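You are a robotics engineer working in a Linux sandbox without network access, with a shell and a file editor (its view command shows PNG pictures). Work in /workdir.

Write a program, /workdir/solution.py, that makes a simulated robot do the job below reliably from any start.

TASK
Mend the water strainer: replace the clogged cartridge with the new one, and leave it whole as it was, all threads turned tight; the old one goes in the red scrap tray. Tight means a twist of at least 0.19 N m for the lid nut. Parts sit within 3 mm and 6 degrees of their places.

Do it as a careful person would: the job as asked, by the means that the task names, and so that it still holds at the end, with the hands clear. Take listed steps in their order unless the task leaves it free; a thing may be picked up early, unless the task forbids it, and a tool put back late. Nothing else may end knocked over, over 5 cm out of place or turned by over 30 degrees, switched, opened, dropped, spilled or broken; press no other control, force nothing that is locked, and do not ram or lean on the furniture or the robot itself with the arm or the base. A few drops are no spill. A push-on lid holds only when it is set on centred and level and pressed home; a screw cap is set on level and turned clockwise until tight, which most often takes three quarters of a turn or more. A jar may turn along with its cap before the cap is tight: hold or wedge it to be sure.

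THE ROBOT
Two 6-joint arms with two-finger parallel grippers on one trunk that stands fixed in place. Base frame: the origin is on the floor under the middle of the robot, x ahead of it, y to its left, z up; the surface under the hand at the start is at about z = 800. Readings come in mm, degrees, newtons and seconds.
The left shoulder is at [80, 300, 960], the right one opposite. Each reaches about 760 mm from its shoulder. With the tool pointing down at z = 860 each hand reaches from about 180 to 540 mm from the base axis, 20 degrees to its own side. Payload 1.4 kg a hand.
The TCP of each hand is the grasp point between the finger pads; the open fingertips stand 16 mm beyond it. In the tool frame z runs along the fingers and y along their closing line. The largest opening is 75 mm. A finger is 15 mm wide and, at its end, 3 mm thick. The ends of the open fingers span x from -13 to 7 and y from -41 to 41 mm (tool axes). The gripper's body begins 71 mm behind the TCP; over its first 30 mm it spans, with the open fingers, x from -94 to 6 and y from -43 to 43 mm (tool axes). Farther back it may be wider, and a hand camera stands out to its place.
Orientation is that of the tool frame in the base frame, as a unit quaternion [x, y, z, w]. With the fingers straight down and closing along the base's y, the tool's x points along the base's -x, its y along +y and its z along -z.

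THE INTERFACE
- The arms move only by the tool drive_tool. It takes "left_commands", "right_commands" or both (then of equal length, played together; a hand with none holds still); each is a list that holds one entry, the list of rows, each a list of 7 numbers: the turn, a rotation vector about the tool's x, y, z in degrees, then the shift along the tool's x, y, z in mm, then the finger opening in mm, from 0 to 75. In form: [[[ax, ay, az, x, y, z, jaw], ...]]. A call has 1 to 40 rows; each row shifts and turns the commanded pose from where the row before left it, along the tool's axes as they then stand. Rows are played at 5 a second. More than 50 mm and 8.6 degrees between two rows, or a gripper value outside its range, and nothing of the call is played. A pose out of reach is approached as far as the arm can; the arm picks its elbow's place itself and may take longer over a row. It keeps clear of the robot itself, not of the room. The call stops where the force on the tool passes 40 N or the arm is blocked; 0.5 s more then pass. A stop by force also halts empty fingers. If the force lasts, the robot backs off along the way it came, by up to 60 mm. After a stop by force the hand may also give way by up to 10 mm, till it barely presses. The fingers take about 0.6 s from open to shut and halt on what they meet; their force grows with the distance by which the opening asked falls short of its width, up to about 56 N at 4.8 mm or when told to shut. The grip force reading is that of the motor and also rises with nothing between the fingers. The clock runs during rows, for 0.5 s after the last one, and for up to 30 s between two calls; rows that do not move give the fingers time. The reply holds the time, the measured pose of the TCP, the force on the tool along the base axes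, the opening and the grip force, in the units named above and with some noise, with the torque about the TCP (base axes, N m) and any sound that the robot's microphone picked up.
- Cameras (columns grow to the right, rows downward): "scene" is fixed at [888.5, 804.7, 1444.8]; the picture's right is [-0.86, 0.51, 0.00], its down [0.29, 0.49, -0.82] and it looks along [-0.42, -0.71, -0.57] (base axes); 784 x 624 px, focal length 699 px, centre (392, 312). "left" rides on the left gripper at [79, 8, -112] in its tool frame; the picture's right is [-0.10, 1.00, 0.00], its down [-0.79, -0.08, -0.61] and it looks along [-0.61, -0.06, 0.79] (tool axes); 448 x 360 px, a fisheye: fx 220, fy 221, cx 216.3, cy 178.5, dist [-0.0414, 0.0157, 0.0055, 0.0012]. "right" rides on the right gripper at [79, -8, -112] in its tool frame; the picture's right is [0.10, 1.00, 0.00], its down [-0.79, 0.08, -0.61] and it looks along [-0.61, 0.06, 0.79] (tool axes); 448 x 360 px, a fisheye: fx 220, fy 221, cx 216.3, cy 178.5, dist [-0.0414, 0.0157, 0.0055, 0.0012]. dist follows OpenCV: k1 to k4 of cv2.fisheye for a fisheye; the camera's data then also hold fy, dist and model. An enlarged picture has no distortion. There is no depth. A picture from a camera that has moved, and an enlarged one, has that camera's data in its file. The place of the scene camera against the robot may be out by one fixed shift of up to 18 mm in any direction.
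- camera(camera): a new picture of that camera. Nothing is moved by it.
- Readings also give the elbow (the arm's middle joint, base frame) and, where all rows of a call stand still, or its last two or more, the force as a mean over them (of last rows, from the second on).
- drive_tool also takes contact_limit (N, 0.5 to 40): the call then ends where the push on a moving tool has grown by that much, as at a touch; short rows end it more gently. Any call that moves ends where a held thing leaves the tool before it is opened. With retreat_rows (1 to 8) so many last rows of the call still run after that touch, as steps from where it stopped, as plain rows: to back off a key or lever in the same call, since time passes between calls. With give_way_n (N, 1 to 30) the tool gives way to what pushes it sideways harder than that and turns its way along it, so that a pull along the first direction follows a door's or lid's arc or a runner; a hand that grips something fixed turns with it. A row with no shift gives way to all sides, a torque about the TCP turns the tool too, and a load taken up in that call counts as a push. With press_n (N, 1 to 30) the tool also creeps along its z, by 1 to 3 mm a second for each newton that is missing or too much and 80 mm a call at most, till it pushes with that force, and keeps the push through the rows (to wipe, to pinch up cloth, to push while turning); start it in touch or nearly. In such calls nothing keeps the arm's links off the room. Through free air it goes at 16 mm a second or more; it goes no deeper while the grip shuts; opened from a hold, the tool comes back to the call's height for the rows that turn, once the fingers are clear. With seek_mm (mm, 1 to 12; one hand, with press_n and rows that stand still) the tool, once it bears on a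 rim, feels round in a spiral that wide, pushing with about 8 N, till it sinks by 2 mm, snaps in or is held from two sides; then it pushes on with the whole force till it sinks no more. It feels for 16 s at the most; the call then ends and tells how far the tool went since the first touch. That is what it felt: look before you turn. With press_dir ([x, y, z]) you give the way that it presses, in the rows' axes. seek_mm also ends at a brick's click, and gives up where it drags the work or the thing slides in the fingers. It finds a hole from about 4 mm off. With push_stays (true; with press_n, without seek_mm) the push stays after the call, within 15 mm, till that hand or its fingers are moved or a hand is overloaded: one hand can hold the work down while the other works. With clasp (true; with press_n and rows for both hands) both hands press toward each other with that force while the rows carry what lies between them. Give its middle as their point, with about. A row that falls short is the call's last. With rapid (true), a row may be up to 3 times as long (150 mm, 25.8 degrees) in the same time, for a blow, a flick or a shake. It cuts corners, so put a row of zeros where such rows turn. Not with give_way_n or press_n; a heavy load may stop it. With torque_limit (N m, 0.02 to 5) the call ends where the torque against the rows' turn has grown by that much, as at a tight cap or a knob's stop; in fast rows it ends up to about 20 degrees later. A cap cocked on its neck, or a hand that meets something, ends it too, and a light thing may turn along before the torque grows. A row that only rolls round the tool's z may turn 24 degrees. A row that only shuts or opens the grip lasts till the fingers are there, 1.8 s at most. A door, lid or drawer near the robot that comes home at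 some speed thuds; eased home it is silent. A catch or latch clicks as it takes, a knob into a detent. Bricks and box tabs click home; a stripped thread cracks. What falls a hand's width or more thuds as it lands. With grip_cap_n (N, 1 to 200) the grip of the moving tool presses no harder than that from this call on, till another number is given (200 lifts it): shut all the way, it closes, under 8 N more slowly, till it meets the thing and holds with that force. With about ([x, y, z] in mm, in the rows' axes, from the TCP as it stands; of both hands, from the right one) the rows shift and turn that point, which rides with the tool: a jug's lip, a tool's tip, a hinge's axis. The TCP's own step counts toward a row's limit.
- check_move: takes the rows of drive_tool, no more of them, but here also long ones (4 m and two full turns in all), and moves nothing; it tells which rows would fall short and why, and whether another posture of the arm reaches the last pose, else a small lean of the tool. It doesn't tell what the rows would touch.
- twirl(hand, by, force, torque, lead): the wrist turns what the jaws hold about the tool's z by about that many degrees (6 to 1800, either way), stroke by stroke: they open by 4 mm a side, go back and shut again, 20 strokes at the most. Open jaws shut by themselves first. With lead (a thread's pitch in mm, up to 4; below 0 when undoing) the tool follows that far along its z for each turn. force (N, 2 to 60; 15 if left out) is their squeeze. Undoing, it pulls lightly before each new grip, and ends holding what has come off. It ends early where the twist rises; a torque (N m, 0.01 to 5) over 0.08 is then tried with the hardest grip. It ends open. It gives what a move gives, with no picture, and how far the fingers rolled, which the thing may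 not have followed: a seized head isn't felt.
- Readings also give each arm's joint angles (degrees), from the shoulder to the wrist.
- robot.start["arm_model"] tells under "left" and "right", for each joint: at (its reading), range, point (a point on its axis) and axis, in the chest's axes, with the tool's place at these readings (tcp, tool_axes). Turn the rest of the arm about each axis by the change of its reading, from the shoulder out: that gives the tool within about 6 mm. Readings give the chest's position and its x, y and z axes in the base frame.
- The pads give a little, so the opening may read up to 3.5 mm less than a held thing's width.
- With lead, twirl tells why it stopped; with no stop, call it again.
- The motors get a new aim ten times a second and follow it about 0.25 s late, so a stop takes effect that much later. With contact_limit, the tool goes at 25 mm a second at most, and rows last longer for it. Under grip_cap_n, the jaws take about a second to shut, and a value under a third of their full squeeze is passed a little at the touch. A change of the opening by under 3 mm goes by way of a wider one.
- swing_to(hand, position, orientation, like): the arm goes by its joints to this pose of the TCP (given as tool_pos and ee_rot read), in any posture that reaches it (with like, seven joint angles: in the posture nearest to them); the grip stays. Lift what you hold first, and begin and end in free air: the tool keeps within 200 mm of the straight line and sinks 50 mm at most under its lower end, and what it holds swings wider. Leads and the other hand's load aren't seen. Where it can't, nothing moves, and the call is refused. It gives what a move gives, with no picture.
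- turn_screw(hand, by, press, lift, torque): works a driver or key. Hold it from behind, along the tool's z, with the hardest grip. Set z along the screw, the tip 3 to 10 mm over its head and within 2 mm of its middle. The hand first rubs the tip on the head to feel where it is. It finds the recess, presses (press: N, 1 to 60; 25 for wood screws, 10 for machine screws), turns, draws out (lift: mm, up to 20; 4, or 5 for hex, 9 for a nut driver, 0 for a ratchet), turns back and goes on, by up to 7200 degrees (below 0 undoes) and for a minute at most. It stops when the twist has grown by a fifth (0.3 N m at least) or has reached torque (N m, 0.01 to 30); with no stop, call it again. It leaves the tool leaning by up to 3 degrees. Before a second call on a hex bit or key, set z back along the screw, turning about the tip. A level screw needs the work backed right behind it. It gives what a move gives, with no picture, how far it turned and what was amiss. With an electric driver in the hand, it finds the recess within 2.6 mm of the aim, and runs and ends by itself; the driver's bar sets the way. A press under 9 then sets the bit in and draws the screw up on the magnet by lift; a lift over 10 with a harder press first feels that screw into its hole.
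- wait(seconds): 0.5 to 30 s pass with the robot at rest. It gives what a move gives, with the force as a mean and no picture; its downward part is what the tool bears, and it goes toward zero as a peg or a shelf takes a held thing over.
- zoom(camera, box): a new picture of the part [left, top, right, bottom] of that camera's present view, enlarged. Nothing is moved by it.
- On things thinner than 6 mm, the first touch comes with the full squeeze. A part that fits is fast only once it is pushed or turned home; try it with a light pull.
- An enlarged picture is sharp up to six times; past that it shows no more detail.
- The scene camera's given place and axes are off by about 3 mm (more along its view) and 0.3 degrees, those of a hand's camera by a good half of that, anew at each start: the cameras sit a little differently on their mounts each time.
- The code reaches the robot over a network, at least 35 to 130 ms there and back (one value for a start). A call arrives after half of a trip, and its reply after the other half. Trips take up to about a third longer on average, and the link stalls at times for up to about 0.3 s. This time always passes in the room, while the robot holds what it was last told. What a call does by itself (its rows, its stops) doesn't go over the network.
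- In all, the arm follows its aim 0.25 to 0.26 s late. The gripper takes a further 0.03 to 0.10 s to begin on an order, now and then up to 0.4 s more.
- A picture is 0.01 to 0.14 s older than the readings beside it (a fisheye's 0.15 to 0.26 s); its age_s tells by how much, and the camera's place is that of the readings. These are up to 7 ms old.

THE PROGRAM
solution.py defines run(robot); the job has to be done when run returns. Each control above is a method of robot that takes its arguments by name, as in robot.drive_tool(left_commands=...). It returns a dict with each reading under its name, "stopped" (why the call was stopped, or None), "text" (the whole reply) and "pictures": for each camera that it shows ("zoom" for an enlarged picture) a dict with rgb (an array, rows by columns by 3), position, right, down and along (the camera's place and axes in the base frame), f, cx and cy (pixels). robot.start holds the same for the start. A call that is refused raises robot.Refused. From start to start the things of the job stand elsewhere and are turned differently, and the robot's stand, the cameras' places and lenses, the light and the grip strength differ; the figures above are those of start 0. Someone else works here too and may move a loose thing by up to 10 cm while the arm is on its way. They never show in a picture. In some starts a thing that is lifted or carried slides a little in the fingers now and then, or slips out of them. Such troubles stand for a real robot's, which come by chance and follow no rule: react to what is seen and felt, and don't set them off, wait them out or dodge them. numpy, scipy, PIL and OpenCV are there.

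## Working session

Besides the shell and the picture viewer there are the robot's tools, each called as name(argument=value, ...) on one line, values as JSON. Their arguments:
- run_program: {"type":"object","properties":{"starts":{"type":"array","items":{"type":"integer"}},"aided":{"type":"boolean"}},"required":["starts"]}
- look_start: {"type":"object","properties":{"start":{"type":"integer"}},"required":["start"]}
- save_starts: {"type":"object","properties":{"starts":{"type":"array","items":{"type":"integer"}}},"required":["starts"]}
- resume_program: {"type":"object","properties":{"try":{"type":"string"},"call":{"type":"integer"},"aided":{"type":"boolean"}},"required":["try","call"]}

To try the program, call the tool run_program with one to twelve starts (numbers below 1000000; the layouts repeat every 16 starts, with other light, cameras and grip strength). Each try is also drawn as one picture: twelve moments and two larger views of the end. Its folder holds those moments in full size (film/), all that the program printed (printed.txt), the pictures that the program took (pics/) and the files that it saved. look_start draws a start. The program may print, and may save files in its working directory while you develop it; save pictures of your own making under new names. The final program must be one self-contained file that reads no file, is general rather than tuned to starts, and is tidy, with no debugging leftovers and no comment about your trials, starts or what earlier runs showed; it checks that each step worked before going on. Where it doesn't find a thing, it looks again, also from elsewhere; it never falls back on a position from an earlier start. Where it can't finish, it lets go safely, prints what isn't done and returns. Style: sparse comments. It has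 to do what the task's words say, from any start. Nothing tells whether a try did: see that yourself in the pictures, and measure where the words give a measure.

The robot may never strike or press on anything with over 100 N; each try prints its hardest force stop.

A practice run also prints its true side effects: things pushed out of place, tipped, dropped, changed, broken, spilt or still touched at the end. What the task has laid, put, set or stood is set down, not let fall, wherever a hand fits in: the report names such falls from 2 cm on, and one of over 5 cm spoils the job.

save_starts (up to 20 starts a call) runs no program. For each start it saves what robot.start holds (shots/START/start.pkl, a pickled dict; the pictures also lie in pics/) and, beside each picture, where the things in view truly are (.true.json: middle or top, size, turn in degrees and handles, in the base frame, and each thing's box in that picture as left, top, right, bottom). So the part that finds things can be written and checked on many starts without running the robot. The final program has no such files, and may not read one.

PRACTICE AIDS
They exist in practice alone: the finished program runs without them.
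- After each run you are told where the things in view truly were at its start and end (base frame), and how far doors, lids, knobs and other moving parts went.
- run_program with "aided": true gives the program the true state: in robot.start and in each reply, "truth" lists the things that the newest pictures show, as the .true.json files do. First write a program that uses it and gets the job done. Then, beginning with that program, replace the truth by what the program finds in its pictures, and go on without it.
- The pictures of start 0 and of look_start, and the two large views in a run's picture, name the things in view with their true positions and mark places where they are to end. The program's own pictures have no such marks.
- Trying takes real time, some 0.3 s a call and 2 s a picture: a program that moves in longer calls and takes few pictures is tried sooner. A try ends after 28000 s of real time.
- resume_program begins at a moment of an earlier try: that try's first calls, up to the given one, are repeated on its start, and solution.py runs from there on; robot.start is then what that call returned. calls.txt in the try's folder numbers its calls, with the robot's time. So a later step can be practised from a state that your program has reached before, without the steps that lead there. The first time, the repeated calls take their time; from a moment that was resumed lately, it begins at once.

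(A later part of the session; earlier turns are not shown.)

run_program(starts=[3,6,9,11,12,13,14,15,16,21,23,17], aided=true)

```text
start 3: the program ran to its end; ended at 1434 s after 1001 calls; force stops 0; side effects: none; picture: runs/017_start3/film.png
truly, at the start (base frame, mm): strainer body middle [450.0, -50.0, 830.0], turned -91.0 degrees; new cartridge middle [526.0, -233.0, 825.0], turned -114.0 degrees; strainer lid middle [450.0, -50.0, 854.0], turned -91.0 degrees; lid nut middle [451.0, 6.0, 858.0], turned -91.0 degrees; lid nut middle [448.0, -106.0, 858.0], turned -91.0 degrees; red scrap tray top [435.0, 131.0, 804.0], turned -89.0 degrees; strainer leaflet middle [401.0, 443.0, 933.0], turned -89.0 degrees; spares board middle [395.0, -315.0, 810.0], turned -90.0 degrees; scrap tray middle [435.0, 131.0, 815.0], turned -89.0 degrees; yellow sample pin middle [598.0, 207.0, 831.0], turned -90.0 degrees; white sample pin middle [590.0, 183.0, 831.0], turned -90.0 degrees; green sample pin middle [620.0, 279.0, 831.0], turned -90.0 degrees; silver sample puck middle [620.0, 300.0, 812.0], turned -90.0 degrees; green sample pin middle [622.0, 207.0, 831.0], turned -90.0 degrees; red sample pin middle [610.0, 169.0, 831.0], turned -90.0 degrees; red sample puck middle [610.0, 190.0, 812.0], turned -90.0 degrees
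truly, at the end (base frame, mm): strainer body middle [450.0, -50.0, 830.0], turned -91.0 degrees; new cartridge middle [449.0, -51.0, 833.0], turned -90.0 degrees; strainer lid middle [449.0, -50.0, 854.0], turned -91.0 degrees; lid nut middle [360.0, 7.0, 808.0], turned -122.0 degrees; lid nut middle [362.0, -169.0, 808.0], turned -107.0 degrees; clogged cartridge middle [434.0, 121.0, 829.0], turned -63.0 degrees; red scrap tray top [435.0, 131.0, 804.0], turned -89.0 degrees; spares board middle [395.0, -315.0, 810.0], turned -90.0 degrees; strainer leaflet middle [401.0, 443.0, 933.0], turned -89.0 degrees; scrap tray middle [435.0, 131.0, 815.0], turned -89.0 degrees; left shutter lamp middle [602.0, -473.0, 885.0], turned -90.0 degrees; x-ray lamp middle [563.0, -550.0, 885.0], turned -90.0 degrees; tool head middle [605.0, -254.0, 825.0], turned 147.0 degrees; white sample pin middle [590.0, 183.0, 831.0], turned -90.0 degrees; yellow sample pin middle [598.0, 207.0, 831.0], turned -90.0 degrees; right shutter lamp middle [548.0, -626.0, 885.0], turned -90.0 degrees
truly, parts that move: table top drawer slides from 0 (shut) to 340 (open) mm: 0 at the start, 0 to 0 on the way, 0 at the end; right shutter button slides from 0 (shut) to 3 (open) mm: -0 at the start, -0 to -0 on the way, -0 at the end; left shutter button slides from 0 (shut) to 3 (open) mm: -0 at the start, -0 to -0 on the way, -0 at the end; scan button slides from 0 (shut) to 3 (open) mm: -0 at the start, -0 to -0 on the way, -0 at the end; voltage dial turns from 0 (shut) to 270 (open) degrees: 270 at the start, 270 to 270 on the way, 270 at the end; left mirror knob turns from -150 (shut) to 150 (open) degrees: 0 at the start, 0 to 0 on the way, 0 at the end
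Stopped: a nut does not go in. Not done: screw on the second nut, screw on the first nut.

start 6: the program ran to its end; ended at 1011 s after 590 calls; force stops 0; side effects: none; picture: runs/017_start6/film.png
truly, at the start (base frame, mm): strainer body middle [430.0, 13.0, 830.0], turned -109.0 degrees; new cartridge middle [527.0, -182.0, 825.0], turned 171.0 degrees; strainer lid middle [430.0, 13.0, 854.0], turned -109.0 degrees; lid nut middle [448.0, 65.0, 858.0], turned -109.0 degrees; lid nut middle [411.0, -40.0, 858.0], turned -109.0 degrees; red scrap tray top [415.0, 208.0, 804.0], turned -88.0 degrees; scrap tray middle [415.0, 208.0, 815.0], turned -88.0 degrees; spares board middle [403.0, -239.0, 810.0], turned -82.0 degrees; tool head middle [605.0, -204.0, 825.0], turned 147.0 degrees; red sample puck middle [610.0, 240.0, 812.0], turned -90.0 degrees
truly, at the end (base frame, mm): strainer body middle [430.0, 13.0, 830.0], turned -109.0 degrees; new cartridge middle [430.0, 12.0, 833.0], turned -164.0 degrees; strainer lid middle [429.0, 13.0, 854.0], turned -109.0 degrees; lid nut middle [448.0, 65.0, 858.0], turned -147.0 degrees; lid nut middle [411.0, -40.0, 858.0], turned -131.0 degrees; clogged cartridge middle [419.0, 198.0, 829.0], turned -78.0 degrees; red scrap tray top [416.0, 209.0, 804.0], turned -88.0 degrees; spares board middle [403.0, -239.0, 810.0], turned -82.0 degrees; scrap tray middle [416.0, 209.0, 815.0], turned -88.0 degrees; strainer leaflet middle [409.0, 513.0, 933.0], turned -92.0 degrees; x-ray lamp middle [564.0, -500.0, 885.0], turned -90.0 degrees; left shutter lamp middle [602.0, -423.0, 885.0], turned -90.0 degrees; right shutter lamp middle [549.0, -576.0, 885.0], turned -90.0 degrees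; red sample puck middle [610.0, 240.0, 812.0], turned -90.0 degrees; green sample pin middle [620.0, 329.0, 831.0], turned -90.0 degrees; silver sample puck middle [620.0, 350.0, 812.0], turned -90.0 degrees
truly, parts that move: right shutter button slides from 0 (shut) to 3 (open) mm: -0 at the start, -0 to -0 on the way, -0 at the end; scan button slides from 0 (shut) to 3 (open) mm: -0 at the start, -0 to -0 on the way, -0 at the end; cold stream switch turns from 0 (shut) to 90 (open) degrees: 90 at the start, 90 to 90 on the way, 90 at the end; voltage dial turns from 0 (shut) to 270 (open) degrees: 270 at the start, 270 to 270 on the way, 270 at the end; left shutter button slides from 0 (shut) to 3 (open) mm: -0 at the start, -0 to -0 on the way, -0 at the end; x-ray off button slides from 0 (shut) to 3 (open) mm: -0 at the start, -0 to -0 on the way, -0 at the end; x-ray start button slides from 0 (shut) to 3 (open) mm: -0 at the start, -0 to -0 on the way, -0 at the end; table top drawer slides from 0 (shut) to 340 (open) mm: 0 at the start, 0 to 0 on the way, 0 at the end
The strainer is mended.

start 9: the program ran to its end; ended at 1136 s after 705 calls; force stops 0; side effects: none; picture: runs/017_start9/film.png
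truly, at the start (base frame, mm): strainer body middle [361.0, 25.0, 830.0], turned -29.0 degrees; new cartridge middle [479.0, -139.0, 825.0], turned 15.0 degrees; strainer lid middle [361.0, 25.0, 854.0], turned -29.0 degrees; lid nut middle [312.0, 52.0, 858.0], turned -29.0 degrees; lid nut middle [410.0, -2.0, 858.0], turned -29.0 degrees; red scrap tray top [411.0, 198.0, 804.0], turned -88.0 degrees; spares board middle [328.0, -168.0, 810.0], turned -90.0 degrees; scrap tray middle [411.0, 198.0, 815.0], turned -88.0 degrees; white sample pin middle [540.0, 233.0, 831.0], turned -90.0 degrees; yellow sample pin middle [548.0, 257.0, 831.0], turned -90.0 degrees; red sample pin middle [560.0, 219.0, 831.0], turned -90.0 degrees; strainer leaflet middle [358.0, 495.0, 933.0], turned -88.0 degrees; red sample puck middle [560.0, 240.0, 812.0], turned -90.0 degrees; green sample pin middle [572.0, 257.0, 831.0], turned -90.0 degrees; blue sample pin middle [580.0, 233.0, 831.0], turned -90.0 degrees; tool head middle [555.0, -204.0, 825.0], turned 147.0 degrees
truly, at the end (base frame, mm): strainer body middle [361.0, 25.0, 830.0], turned -29.0 degrees; new cartridge middle [361.0, 25.0, 833.0], turned 40.0 degrees; strainer lid middle [360.0, 25.0, 854.0], turned -29.0 degrees; lid nut middle [312.0, 52.0, 858.0], turned -65.0 degrees; lid nut middle [410.0, -2.0, 858.0], turned -65.0 degrees; clogged cartridge middle [409.0, 186.0, 829.0], turned 6.0 degrees; red scrap tray top [411.0, 198.0, 804.0], turned -88.0 degrees; strainer leaflet middle [358.0, 495.0, 933.0], turned -88.0 degrees; spares board middle [328.0, -168.0, 810.0], turned -90.0 degrees; scrap tray middle [411.0, 198.0, 815.0], turned -88.0 degrees; x-ray lamp middle [513.0, -500.0, 885.0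], turned -90.0 degrees; left shutter lamp middle [552.0, -423.0, 885.0], turned -90.0 degrees; right shutter lamp middle [499.0, -576.0, 885.0], turned -90.0 degrees; white sample pin middle [540.0, 233.0, 831.0], turned -90.0 degrees; yellow sample pin middle [548.0, 257.0, 831.0], turned -90.0 degrees; red sample pin middle [560.0, 219.0, 831.0], turned -90.0 degrees
truly, parts that move: right shutter button slides from 0 (shut) to 3 (open) mm: -0 at the start, -0 to -0 on the way, -0 at the end; left shutter button slides from 0 (shut) to 3 (open) mm: -0 at the start, -0 to -0 on the way, -0 at the end; scan button slides from 0 (shut) to 3 (open) mm: -0 at the start, -0 to -0 on the way, -0 at the end; left mirror knob turns from -150 (shut) to 150 (open) degrees: 0 at the start, 0 to 0 on the way, 0 at the end; voltage dial turns from 0 (shut) to 270 (open) degrees: 270 at the start, 270 to 270 on the way, 270 at the end
The strainer is mended.

start 11: the program ran to its end; ended at 1260 s after 837 calls; force stops 0; side effects: none; picture: runs/017_start11/film.png
truly, at the start (base frame, mm): strainer body middle [402.0, 49.0, 830.0], turned -47.0 degrees; new cartridge middle [529.0, 4.0, 825.0], turned -101.0 degrees; strainer lid middle [402.0, 49.0, 854.0], turned -47.0 degrees; lid nut middle [364.0, 90.0, 858.0], turned -47.0 degrees; lid nut middle [441.0, 8.0, 858.0], turned -47.0 degrees; red scrap tray top [392.0, 242.0, 804.0], turned -106.0 degrees; spares board middle [395.0, -216.0, 810.0], turned -94.0 degrees; left shutter lamp middle [602.0, -373.0, 885.0], turned -90.0 degrees; x-ray lamp middle [564.0, -450.0, 885.0], turned -90.0 degrees; scrap tray middle [392.0, 242.0, 815.0], turned -106.0 degrees; right shutter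 lamp middle [549.0, -526.0, 885.0], turned -90.0 degrees; tool head middle [605.0, -154.0, 825.0], turned 147.0 degrees; left mirror knob middle [690.0, -387.0, 1039.0], turned to 0.0 degrees (shut -150.0, open 150.0); white sample pin middle [590.0, 284.0, 831.0], turned -90.0 degrees; yellow sample pin middle [598.0, 307.0, 831.0], turned -90.0 degrees; red sample pin middle [610.0, 269.0, 831.0], turned -90.0 degrees
truly, at the end (base frame, mm): strainer body middle [402.0, 49.0, 830.0], turned -47.0 degrees; strainer lid middle [402.0, 50.0, 854.0], turned -47.0 degrees; lid nut middle [364.0, 90.0, 858.0], turned -130.0 degrees; lid nut middle [358.0, -25.0, 808.0], turned -78.0 degrees; clogged cartridge middle [380.0, 237.0, 829.0], turned -15.0 degrees; red scrap tray top [392.0, 242.0, 804.0], turned -106.0 degrees; scrap tray middle [392.0, 242.0, 815.0], turned -106.0 degrees; spares board middle [395.0, -216.0, 810.0], turned -94.0 degrees; strainer leaflet middle [394.0, 547.0, 933.0], turned -92.0 degrees; x-ray lamp middle [564.0, -450.0, 885.0], turned -90.0 degrees; left shutter lamp middle [602.0, -373.0, 885.0], turned -90.0 degrees; right shutter lamp middle [549.0, -526.0, 885.0], turned -90.0 degrees; white sample pin middle [590.0, 284.0, 831.0], turned -90.0 degrees; yellow sample pin middle [598.0, 307.0, 831.0], turned -90.0 degrees; red sample pin middle [610.0, 269.0, 831.0], turned -90.0 degrees; red sample puck middle [610.0, 290.0, 812.0], turned -90.0 degrees
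truly, parts that move: left mirror knob turns from -150 (shut) to 150 (open) degrees: 0 at the start, 0 to 0 on the way, 0 at the end; right shutter button slides from 0 (shut) to 3 (open) mm: -0 at the start, -0 to -0 on the way, -0 at the end; scan button slides from 0 (shut) to 3 (open) mm: -0 at the start, -0 to -0 on the way, -0 at the end; left shutter button slides from 0 (shut) to 3 (open) mm: -0 at the start, -0 to -0 on the way, -0 at the end; x-ray off button slides from 0 (shut) to 3 (open) mm: -0 at the start, -0 to -0 on the way, -0 at the end; voltage dial turns from 0 (shut) to 270 (open) degrees: 270 at the start, 270 to 270 on the way, 270 at the end; cold stream switch turns from 0 (shut) to 90 (open) degrees: 90 at the start, 90 to 90 on the way, 90 at the end
Stopped: the hand does not get over the strainer. Not done: screw on the first nut.

start 12: the program ran to its end; ended at 937 s after 606 calls; force stops 1, the hardest at 40 N; side effects: none; picture: runs/017_start12/film.png
truly, at the start (base frame, mm): strainer body middle [470.0, 17.0, 830.0], turned -124.0 degrees; new cartridge middle [477.0, -264.0, 825.0], turned -174.0 degrees; strainer lid middle [470.0, 17.0, 854.0], turned -124.0 degrees; lid nut middle [501.0, 63.0, 858.0], turned -124.0 degrees; lid nut middle [438.0, -29.0, 858.0], turned -124.0 degrees; red scrap tray top [399.0, 200.0, 804.0], turned -95.0 degrees; spares board middle [334.0, -199.0, 810.0], turned -92.0 degrees; scrap tray middle [399.0, 200.0, 815.0], turned -95.0 degrees; left shutter lamp middle [552.0, -423.0, 885.0], turned -90.0 degrees; x-ray lamp middle [514.0, -500.0, 885.0], turned -90.0 degrees; tool head middle [555.0, -204.0, 825.0], turned 147.0 degrees; right shutter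 lamp middle [499.0, -576.0, 885.0], turned -90.0 degrees; left mirror knob middle [640.0, -437.0, 1039.0], turned to 0.0 degrees (shut -150.0, open 150.0); white sample pin middle [540.0, 234.0, 831.0], turned -90.0 degrees; red sample pin middle [560.0, 219.0, 831.0], turned -90.0 degrees; yellow sample pin middle [548.0, 257.0, 831.0], turned -90.0 degrees
truly, at the end (base frame, mm): strainer body middle [470.0, 17.0, 830.0], turned -124.0 degrees; new cartridge middle [470.0, 18.0, 833.0], turned -133.0 degrees; strainer lid middle [469.0, 17.0, 854.0], turned -124.0 degrees; lid nut middle [320.0, 127.0, 808.0], turned -150.0 degrees; lid nut middle [329.0, -50.0, 808.0], turned -136.0 degrees; clogged cartridge middle [405.0, 195.0, 829.0], turned -96.0 degrees; red scrap tray top [403.0, 204.0, 804.0], turned -95.0 degrees; spares board middle [334.0, -199.0, 810.0], turned -92.0 degrees; strainer leaflet middle [351.0, 498.0, 933.0], turned -94.0 degrees; scrap tray middle [403.0, 204.0, 815.0], turned -95.0 degrees; x-ray lamp middle [514.0, -500.0, 885.0], turned -90.0 degrees; left shutter lamp middle [552.0, -423.0, 885.0], turned -90.0 degrees; right shutter lamp middle [499.0, -576.0, 885.0], turned -90.0 degrees; white sample pin middle [540.0, 234.0, 831.0], turned -90.0 degrees; yellow sample pin middle [548.0, 257.0, 831.0], turned -90.0 degrees; tool head middle [555.0, -204.0, 825.0], turned 147.0 degrees
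truly, parts that move: left mirror knob turns from -150 (shut) to 150 (open) degrees: 0 at the start, 0 to 0 on the way, 0 at the end; right shutter button slides from 0 (shut) to 3 (open) mm: -0 at the start, -0 to -0 on the way, -0 at the end; left shutter button slides from 0 (shut) to 3 (open) mm: -0 at the start, -0 to -0 on the way, -0 at the end; scan button slides from 0 (shut) to 3 (open) mm: -0 at the start, -0 to -0 on the way, -0 at the end; x-ray off button slides from 0 (shut) to 3 (open) mm: -0 at the start, -0 to -0 on the way, -0 at the end
Stopped: the lid is not down on the strainer. Not done: put the lid back, screw on the second nut, screw on the first nut.

start 13: the program ran to its end; ended at 971 s after 602 calls; force stops 0; side effects: none; picture: runs/017_start13/film.png
truly, at the start (base frame, mm): strainer body middle [472.0, 77.0, 830.0], turned -120.0 degrees; new cartridge middle [392.0, -111.0, 831.0], turned -97.0 degrees; strainer lid middle [472.0, 77.0, 854.0], turned -120.0 degrees; lid nut middle [500.0, 126.0, 858.0], turned -120.0 degrees; lid nut middle [444.0, 29.0, 858.0], turned -120.0 degrees; red scrap tray top [369.0, 265.0, 804.0], turned -104.0 degrees; spares board middle [340.0, -165.0, 810.0], turned -97.0 degrees; left shutter lamp middle [552.0, -373.0, 885.0], turned -90.0 degrees; x-ray lamp middle [514.0, -450.0, 885.0], turned -90.0 degrees; scrap tray middle [369.0, 265.0, 815.0], turned -104.0 degrees; right shutter lamp middle [499.0, -526.0, 885.0], turned -90.0 degrees; tool head middle [555.0, -154.0, 825.0], turned 147.0 degrees; left mirror knob middle [640.0, -387.0, 1039.0], turned to 0.0 degrees (shut -150.0, open 150.0); white sample pin middle [540.0, 284.0, 831.0], turned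 -90.0 degrees; yellow sample pin middle [548.0, 307.0, 831.0], turned -90.0 degrees; red sample pin middle [560.0, 269.0, 831.0], turned -90.0 degrees
truly, at the end (base frame, mm): strainer body middle [472.0, 77.0, 830.0], turned -120.0 degrees; new cartridge middle [472.0, 77.0, 833.0], turned -76.0 degrees; strainer lid middle [471.0, 78.0, 854.0], turned -120.0 degrees; lid nut middle [500.0, 126.0, 858.0], turned -160.0 degrees; lid nut middle [444.0, 29.0, 858.0], turned -129.0 degrees; clogged cartridge middle [360.0, 263.0, 829.0], turned -95.0 degrees; red scrap tray top [369.0, 265.0, 804.0], turned -104.0 degrees; scrap tray middle [369.0, 265.0, 815.0], turned -104.0 degrees; spares board middle [340.0, -165.0, 810.0], turned -97.0 degrees; x-ray lamp middle [514.0, -450.0, 885.0], turned -90.0 degrees; strainer leaflet middle [344.0, 570.0, 933.0], turned -91.0 degrees; left shutter lamp middle [552.0, -373.0, 885.0], turned -90.0 degrees; right shutter lamp middle [499.0, -526.0, 885.0], turned -90.0 degrees; white sample pin middle [540.0, 284.0, 831.0], turned -90.0 degrees; yellow sample pin middle [548.0, 307.0, 831.0], turned -90.0 degrees; red sample pin middle [560.0, 269.0, 831.0], turned -90.0 degrees
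truly, parts that move: left mirror knob turns from -150 (shut) to 150 (open) degrees: 0 at the start, 0 to 0 on the way, 0 at the end; right shutter button slides from 0 (shut) to 3 (open) mm: -0 at the start, -0 to -0 on the way, -0 at the end; scan button slides from 0 (shut) to 3 (open) mm: -0 at the start, -0 to -0 on the way, -0 at the end; left shutter button slides from 0 (shut) to 3 (open) mm: -0 at the start, -0 to -0 on the way, -0 at the end; x-ray off button slides from 0 (shut) to 3 (open) mm: -0 at the start, -0 to -0 on the way, -0 at the end; voltage dial turns from 0 (shut) to 270 (open) degrees: 270 at the start, 270 to 270 on the way, 270 at the end
The strainer is mended.

start 14: the program ran to its end; ended at 787 s after 440 calls; force stops 0; side effects: none; picture: runs/017_start14/film.png
truly, at the start (base frame, mm): strainer body middle [375.0, 6.0, 830.0], turned -107.0 degrees; new cartridge middle [464.0, 20.0, 825.0], turned 3.0 degrees; strainer lid middle [375.0, 6.0, 854.0], turned -107.0 degrees; lid nut middle [392.0, 60.0, 858.0], turned -107.0 degrees; lid nut middle [359.0, -47.0, 858.0], turned -107.0 degrees; red scrap tray top [341.0, 218.0, 804.0], turned -91.0 degrees; spares board middle [383.0, -274.0, 810.0], turned -103.0 degrees; left shutter lamp middle [552.0, -423.0, 885.0], turned -90.0 degrees; tool head middle [555.0, -204.0, 825.0], turned 147.0 degrees; x-ray lamp middle [514.0, -500.0, 885.0], turned -90.0 degrees; scrap tray middle [341.0, 218.0, 815.0], turned -91.0 degrees; right shutter lamp middle [499.0, -576.0, 885.0], turned -90.0 degrees; left mirror knob middle [640.0, -437.0, 1039.0], turned to 0.0 degrees (shut -150.0, open 150.0); scan button middle [688.0, -100.0, 863.0], slid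 to -0.0 (shut 0.0, open 3.0); white sample pin middle [540.0, 234.0, 831.0], turned -90.0 degrees; red sample pin middle [560.0, 219.0, 831.0], turned -90.0 degrees
truly, at the end (base frame, mm): strainer body middle [375.0, 6.0, 830.0], turned -107.0 degrees; new cartridge middle [375.0, 6.0, 833.0], turned 18.0 degrees; strainer lid middle [375.0, 6.0, 854.0], turned -107.0 degrees; lid nut middle [392.0, 60.0, 858.0], turned -147.0 degrees; lid nut middle [359.0, -47.0, 858.0], turned -134.0 degrees; clogged cartridge middle [332.0, 209.0, 829.0], turned -72.0 degrees; red scrap tray top [341.0, 218.0, 804.0], turned -91.0 degrees; spares board middle [383.0, -274.0, 810.0], turned -103.0 degrees; scrap tray middle [341.0, 218.0, 815.0], turned -91.0 degrees; strainer leaflet middle [371.0, 513.0, 933.0], turned -91.0 degrees; left shutter lamp middle [552.0, -423.0, 885.0], turned -90.0 degrees; x-ray lamp middle [514.0, -500.0, 885.0], turned -90.0 degrees; white sample pin middle [540.0, 234.0, 831.0], turned -90.0 degrees; yellow sample pin middle [548.0, 257.0, 831.0], turned -90.0 degrees; right shutter lamp middle [499.0, -576.0, 885.0], turned -90.0 degrees; tool head middle [555.0, -204.0, 825.0], turned 147.0 degrees
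truly, parts that move: left mirror knob turns from -150 (shut) to 150 (open) degrees: 0 at the start, 0 to 0 on the way, 0 at the end; scan button slides from 0 (shut) to 3 (open) mm: -0 at the start, -0 to -0 on the way, -0 at the end; right shutter button slides from 0 (shut) to 3 (open) mm: -0 at the start, -0 to -0 on the way, -0 at the end; left shutter button slides from 0 (shut) to 3 (open) mm: -0 at the start, -0 to -0 on the way, -0 at the end; voltage dial turns from 0 (shut) to 270 (open) degrees: 270 at the start, 270 to 270 on the way, 270 at the end
The strainer is mended.

start 15: the program ran to its end; ended at 809 s after 482 calls; force stops 0; side effects: none; picture: runs/017_start15/film.png
truly, at the start (base frame, mm): strainer body middle [394.0, 101.0, 830.0], turned -65.0 degrees; new cartridge middle [525.0, 29.0, 825.0], turned 172.0 degrees; strainer lid middle [394.0, 101.0, 854.0], turned -65.0 degrees; lid nut middle [371.0, 151.0, 858.0], turned -65.0 degrees; lid nut middle [418.0, 50.0, 858.0], turned -65.0 degrees; red scrap tray top [496.0, 285.0, 804.0], turned -95.0 degrees; spares board middle [423.0, -145.0, 810.0], turned -71.0 degrees; x-ray lamp middle [564.0, -400.0, 885.0], turned -90.0 degrees; left shutter lamp middle [602.0, -323.0, 885.0], turned -90.0 degrees; right shutter lamp middle [549.0, -476.0, 885.0], turned -90.0 degrees; tool head middle [605.0, -104.0, 825.0], turned 147.0 degrees; scrap tray middle [496.0, 285.0, 815.0], turned -95.0 degrees; left mirror knob middle [690.0, -337.0, 1039.0], turned to 0.0 degrees (shut -150.0, open 150.0); small spot lamp middle [598.0, -615.0, 943.0], turned -90.0 degrees; white sample pin middle [590.0, 334.0, 831.0], turned -90.0 degrees; red sample pin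 middle [610.0, 319.0, 831.0], turned -90.0 degrees
truly, at the end (base frame, mm): strainer body middle [394.0, 101.0, 830.0], turned -65.0 degrees; strainer lid middle [393.0, 101.0, 854.0], turned -65.0 degrees; lid nut middle [371.0, 151.0, 858.0], turned -98.0 degrees; lid nut middle [418.0, 50.0, 858.0], turned -72.0 degrees; clogged cartridge middle [492.0, 277.0, 829.0], turned -35.0 degrees; red scrap tray top [496.0, 285.0, 804.0], turned -95.0 degrees; spares board middle [423.0, -145.0, 810.0], turned -71.0 degrees; x-ray lamp middle [564.0, -400.0, 885.0], turned -90.0 degrees; scrap tray middle [496.0, 285.0, 815.0], turned -95.0 degrees; right shutter lamp middle [549.0, -476.0, 885.0], turned -90.0 degrees; left shutter lamp middle [602.0, -323.0, 885.0], turned -90.0 degrees; strainer leaflet middle [420.0, 594.0, 933.0], turned -89.0 degrees; white sample pin middle [590.0, 334.0, 831.0], turned -90.0 degrees; yellow sample pin middle [598.0, 357.0, 831.0], turned -90.0 degrees; red sample pin middle [610.0, 319.0, 831.0], turned -90.0 degrees; red sample puck middle [610.0, 340.0, 812.0], turned -90.0 degrees
truly, parts that move: left mirror knob turns from -150 (shut) to 150 (open) degrees: 0 at the start, 0 to 0 on the way, 0 at the end; right shutter button slides from 0 (shut) to 3 (open) mm: -0 at the start, -0 to -0 on the way, -0 at the end; scan button slides from 0 (shut) to 3 (open) mm: -0 at the start, -0 to -0 on the way, -0 at the end; left shutter button slides from 0 (shut) to 3 (open) mm: -0 at the start, -0 to -0 on the way, -0 at the end; voltage dial turns from 0 (shut) to 270 (open) degrees: 270 at the start, 270 to 270 on the way, 270 at the end; cold stream switch turns from 0 (shut) to 90 (open) degrees: 90 at the start, 90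 to 90 on the way, 90 at the end
The strainer is mended.

start 16: the program ran to its end; ended at 1283 s after 942 calls; force stops 0; side effects: none; picture: runs/017_start16/film.png
truly, at the start (base frame, mm): strainer body middle [378.0, -104.0, 830.0], turned -77.0 degrees; new cartridge middle [478.0, -89.0, 825.0], turned 152.0 degrees; strainer lid middle [378.0, -104.0, 854.0], turned -77.0 degrees; lid nut middle [365.0, -50.0, 858.0], turned -77.0 degrees; lid nut middle [391.0, -159.0, 858.0], turned -77.0 degrees; red scrap tray top [418.0, 113.0, 804.0], turned -89.0 degrees; strainer leaflet middle [383.0, 401.0, 933.0], turned -92.0 degrees; spares board middle [395.0, -372.0, 810.0], turned -101.0 degrees; scrap tray middle [418.0, 113.0, 815.0], turned -89.0 degrees; tool head middle [555.0, -304.0, 825.0], turned 147.0 degrees; green sample pin middle [570.0, 229.0, 831.0], turned -90.0 degrees; silver sample puck middle [570.0, 250.0, 812.0], turned -90.0 degrees; yellow sample pin middle [548.0, 157.0, 831.0], turned -90.0 degrees; white sample pin middle [540.0, 133.0, 831.0], turned -90.0 degrees; yellow sample pin middle [590.0, 243.0, 831.0], turned -90.0 degrees; green sample pin middle [572.0, 157.0, 831.0], turned -90.0 degrees
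truly, at the end (base frame, mm): strainer body middle [378.0, -104.0, 830.0], turned -77.0 degrees; new cartridge middle [377.0, -104.0, 833.0], turned 162.0 degrees; strainer lid middle [378.0, -104.0, 854.0], turned -77.0 degrees; lid nut middle [285.0, -106.0, 808.0], turned -61.0 degrees; lid nut middle [274.0, -47.0, 808.0], turned -66.0 degrees; clogged cartridge middle [418.0, 106.0, 829.0], turned -38.0 degrees; red scrap tray top [418.0, 113.0, 804.0], turned -89.0 degrees; strainer leaflet middle [383.0, 401.0, 933.0], turned -92.0 degrees; spares board middle [395.0, -372.0, 810.0], turned -101.0 degrees; scrap tray middle [418.0, 113.0, 815.0], turned -89.0 degrees; tool head middle [555.0, -304.0, 825.0], turned 147.0 degrees; left shutter lamp middle [552.0, -523.0, 885.0], turned -90.0 degrees; x-ray lamp middle [513.0, -600.0, 885.0], turned -90.0 degrees; green sample pin middle [570.0, 229.0, 831.0], turned -90.0 degrees; yellow sample pin middle [548.0, 157.0, 831.0], turned -90.0 degrees; white sample pin middle [540.0, 133.0, 831.0], turned -90.0 degrees
truly, parts that move: table top drawer slides from 0 (shut) to 340 (open) mm: 0 at the start, 0 to 0 on the way, 0 at the end; right shutter button slides from 0 (shut) to 3 (open) mm: -0 at the start, -0 to -0 on the way, -0 at the end; scan button slides from 0 (shut) to 3 (open) mm: -0 at the start, -0 to -0 on the way, -0 at the end; left shutter button slides from 0 (shut) to 3 (open) mm: -0 at the start, -0 to -0 on the way, -0 at the end; voltage dial turns from 0 (shut) to 270 (open) degrees: 270 at the start, 270 to 270 on the way, 270 at the end; cold stream switch turns from 0 (shut) to 90 (open) degrees: 90 at the start, 90 to 90 on the way, 90 at the end; x-ray off button slides from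 0 (shut) to 3 (open) mm: -0 at the start, -0 to -0 on the way, -0 at the end
Stopped: a nut does not go in. Not done: screw on the second nut, screw on the first nut.

start 21: the program ran to its end; ended at 937 s after 530 calls; force stops 0; side effects: none; picture: runs/017_start21/film.png
truly, at the start (base frame, mm): strainer body middle [443.0, 91.0, 830.0], turned -103.0 degrees; new cartridge middle [317.0, 32.0, 825.0], turned 155.0 degrees; strainer lid middle [443.0, 91.0, 854.0], turned -103.0 degrees; lid nut middle [455.0, 145.0, 858.0], turned -103.0 degrees; lid nut middle [430.0, 36.0, 858.0], turned -103.0 degrees; red scrap tray top [406.0, 288.0, 804.0], turned -100.0 degrees; spares board middle [398.0, -171.0, 810.0], turned -85.0 degrees; x-ray lamp middle [514.0, -400.0, 885.0], turned -90.0 degrees; left shutter lamp middle [552.0, -323.0, 885.0], turned -90.0 degrees; right shutter lamp middle [499.0, -476.0, 885.0], turned -90.0 degrees; scrap tray middle [406.0, 288.0, 815.0], turned -100.0 degrees; left mirror knob middle [640.0, -337.0, 1039.0], turned to 0.0 degrees (shut -150.0, open 150.0); tool head middle [555.0, -104.0, 825.0], turned 147.0 degrees; white sample pin middle [540.0, 334.0, 831.0], turned -90.0 degrees; yellow sample pin middle [548.0, 357.0, 831.0], turned -90.0 degrees; red sample pin middle [560.0, 319.0, 831.0], turned -90.0 degrees
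truly, at the end (base frame, mm): strainer body middle [442.0, 91.0, 830.0], turned -103.0 degrees; new cartridge middle [442.0, 91.0, 833.0], turned 172.0 degrees; strainer lid middle [442.0, 90.0, 854.0], turned -103.0 degrees; lid nut middle [455.0, 145.0, 858.0], turned -143.0 degrees; lid nut middle [430.0, 36.0, 858.0], turned -114.0 degrees; clogged cartridge middle [404.0, 275.0, 829.0], turned -76.0 degrees; red scrap tray top [406.0, 288.0, 804.0], turned -100.0 degrees; scrap tray middle [406.0, 288.0, 815.0], turned -100.0 degrees; x-ray lamp middle [514.0, -400.0, 885.0], turned -90.0 degrees; spares board middle [398.0, -171.0, 810.0], turned -85.0 degrees; right shutter lamp middle [499.0, -476.0, 885.0], turned -90.0 degrees; left shutter lamp middle [552.0, -323.0, 885.0], turned -90.0 degrees; white sample pin middle [540.0, 334.0, 831.0], turned -90.0 degrees; yellow sample pin middle [548.0, 357.0, 831.0], turned -90.0 degrees; strainer leaflet middle [371.0, 614.0, 933.0], turned -90.0 degrees; red sample pin middle [560.0, 319.0, 831.0], turned -90.0 degrees
truly, parts that move: left mirror knob turns from -150 (shut) to 150 (open) degrees: 0 at the start, 0 to 0 on the way, 0 at the end; right shutter button slides from 0 (shut) to 3 (open) mm: -0 at the start, -0 to -0 on the way, -0 at the end; scan button slides from 0 (shut) to 3 (open) mm: -0 at the start, -0 to -0 on the way, -0 at the end; left shutter button slides from 0 (shut) to 3 (open) mm: -0 at the start, -0 to -0 on the way, -0 at the end
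The strainer is mended.

start 23: the program ran to its end; ended at 858 s after 486 calls; force stops 0; side effects: none; picture: runs/017_start23/film.png
truly, at the start (base frame, mm): strainer body middle [432.0, 11.0, 830.0], turned -70.0 degrees; new cartridge middle [456.0, -204.0, 831.0], turned -73.0 degrees; strainer lid middle [432.0, 11.0, 854.0], turned -70.0 degrees; lid nut middle [413.0, 64.0, 858.0], turned -70.0 degrees; lid nut middle [451.0, -41.0, 858.0], turned -70.0 degrees; red scrap tray top [409.0, 205.0, 804.0], turned -92.0 degrees; spares board middle [430.0, -274.0, 810.0], turned -73.0 degrees; left shutter lamp middle [602.0, -423.0, 885.0], turned -90.0 degrees; tool head middle [605.0, -204.0, 825.0], turned 147.0 degrees; x-ray lamp middle [564.0, -500.0, 885.0], turned -90.0 degrees; scrap tray middle [409.0, 205.0, 815.0], turned -92.0 degrees; right shutter lamp middle [549.0, -576.0, 885.0], turned -90.0 degrees; left mirror knob middle [690.0, -437.0, 1039.0], turned to 0.0 degrees (shut -150.0, open 150.0); scan button middle [738.0, -100.0, 863.0], slid to -0.0 (shut 0.0, open 3.0); white sample pin middle [590.0, 234.0, 831.0], turned -90.0 degrees; red sample pin middle [610.0, 219.0, 831.0], turned -90.0 degrees
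truly, at the end (base frame, mm): strainer body middle [432.0, 11.0, 830.0], turned -70.0 degrees; strainer lid middle [432.0, 11.0, 854.0], turned -70.0 degrees; lid nut middle [413.0, 64.0, 858.0], turned -111.0 degrees; lid nut middle [451.0, -41.0, 858.0], turned -105.0 degrees; clogged cartridge middle [406.0, 194.0, 829.0], turned -43.0 degrees; red scrap tray top [409.0, 205.0, 804.0], turned -92.0 degrees; spares board middle [430.0, -274.0, 810.0], turned -73.0 degrees; scrap tray middle [409.0, 205.0, 815.0], turned -92.0 degrees; strainer leaflet middle [418.0, 500.0, 933.0], turned -91.0 degrees; x-ray lamp middle [564.0, -500.0, 885.0], turned -90.0 degrees; left shutter lamp middle [602.0, -423.0, 885.0], turned -90.0 degrees; right shutter lamp middle [549.0, -576.0, 885.0], turned -90.0 degrees; tool head middle [605.0, -204.0, 825.0], turned 147.0 degrees; white sample pin middle [590.0, 234.0, 831.0], turned -90.0 degrees; yellow sample pin middle [598.0, 257.0, 831.0], turned -90.0 degrees
truly, parts that move: left mirror knob turns from -150 (shut) to 150 (open) degrees: 0 at the start, 0 to 0 on the way, 0 at the end; scan button slides from 0 (shut) to 3 (open) mm: -0 at the start, -0 to -0 on the way, -0 at the end; right shutter button slides from 0 (shut) to 3 (open) mm: -0 at the start, -0 to -0 on the way, -0 at the end; left shutter button slides from 0 (shut) to 3 (open) mm: -0 at the start, -0 to -0 on the way, -0 at the end; voltage dial turns from 0 (shut) to 270 (open) degrees: 270 at the start, 270 to 270 on the way, 270 at the end
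The strainer is mended.

start 17: the program ran to its end; ended at 794 s after 466 calls; force stops 0; side effects: none; picture: runs/017_start17/film.png
truly, at the start (base frame, mm): strainer body middle [436.0, -58.0, 830.0], turned -61.0 degrees; new cartridge middle [543.0, -94.0, 825.0], turned 14.0 degrees; strainer lid middle [436.0, -58.0, 854.0], turned -61.0 degrees; lid nut middle [409.0, -9.0, 858.0], turned -61.0 degrees; lid nut middle [463.0, -108.0, 858.0], turned -61.0 degrees; red scrap tray top [511.0, 146.0, 804.0], turned -94.0 degrees; strainer leaflet middle [465.0, 450.0, 933.0], turned -85.0 degrees; spares board middle [463.0, -309.0, 810.0], turned -94.0 degrees; scrap tray middle [511.0, 146.0, 815.0], turned -94.0 degrees; silver sample puck middle [670.0, 300.0, 812.0], turned -90.0 degrees; tool head middle [655.0, -254.0, 825.0], turned 147.0 degrees; red sample puck middle [660.0, 190.0, 812.0], turned -90.0 degrees; table top drawer middle [486.0, 425.0, 646.0], slid to 0.0 (shut 0.0, open 340.0)
truly, at the end (base frame, mm): strainer body middle [436.0, -58.0, 830.0], turned -61.0 degrees; new cartridge middle [435.0, -59.0, 833.0], turned 23.0 degrees; strainer lid middle [436.0, -58.0, 854.0], turned -61.0 degrees; lid nut middle [409.0, -9.0, 858.0], turned -99.0 degrees; lid nut middle [463.0, -108.0, 858.0], turned -101.0 degrees; clogged cartridge middle [508.0, 133.0, 829.0], turned -26.0 degrees; red scrap tray top [511.0, 146.0, 804.0], turned -94.0 degrees; spares board middle [463.0, -309.0, 810.0], turned -94.0 degrees; strainer leaflet middle [465.0, 450.0, 933.0], turned -85.0 degrees; scrap tray middle [511.0, 146.0, 815.0], turned -94.0 degrees; left shutter lamp middle [652.0, -473.0, 885.0], turned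 -90.0 degrees; x-ray lamp middle [613.0, -550.0, 885.0], turned -90.0 degrees; tool head middle [655.0, -254.0, 825.0], turned 147.0 degrees
truly, parts that move: table top drawer slides from 0 (shut) to 340 (open) mm: 0 at the start, 0 to 0 on the way, 0 at the end; right shutter button slides from 0 (shut) to 3 (open) mm: -0 at the start, -0 to -0 on the way, -0 at the end; scan button slides from 0 (shut) to 3 (open) mm: -0 at the start, -0 to -0 on the way, -0 at the end; cold stream switch turns from 0 (shut) to 90 (open) degrees: 90 at the start, 90 to 90 on the way, 90 at the end; voltage dial turns from 0 (shut) to 270 (open) degrees: 270 at the start, 270 to 270 on the way, 270 at the end; left shutter button slides from 0 (shut) to 3 (open) mm: -0 at the start, -0 to -0 on the way, -0 at the end; x-ray off button slides from 0 (shut) to 3 (open) mm: -0 at the start, -0 to -0 on the way, -0 at the end
The strainer is mended.
```

```bash
cd /workdir && ls && wc -l src/*.py && ls runs | tail -30
```

```text
__pycache__
cal.pkl
calib.py
ed.py
ex2.py
ex3.py
ex4.py
exlib.py
hy.pkl
kin.py
lib.py
mk.sh
mock.py
pics
runs
sheet.py
shots
solution.py
src
src_v14
src_v16
src_x3
start0
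t1.py
t10.py
t11.py
t12.py
t13.py
t14.py
t15.py
t16.py
t17.py
t18.py
t19.py
t2.py
t20.py
t3.py
t4.py
t5.py
t6.py
t7.py
t8.py
t9.py
tools.py
v
vis.py
  122 src/a_geom.py
  387 src/b_vision.py
  265 src/c_arm.py
  787 src/d_job.py
   54 src/dev.py
    1 src/e_all.py
   14 src/e_survey.py
   23 src/e_x4.py
   37 src/x1.py
   48 src/x2.py
   81 src/x3.py
 1819 total
014_start12
014_start3
014_start7
014_start9
015_start3
015_start9
016_start1
016_start10
016_start11
016_start12
016_start13
016_start2
016_start3
016_start4
016_start5
016_start6
016_start8
016_start9
017_start11
017_start12
017_start13
017_start14
017_start15
017_start16
017_start17
017_start21
017_start23
017_start3
017_start6
017_start9
```

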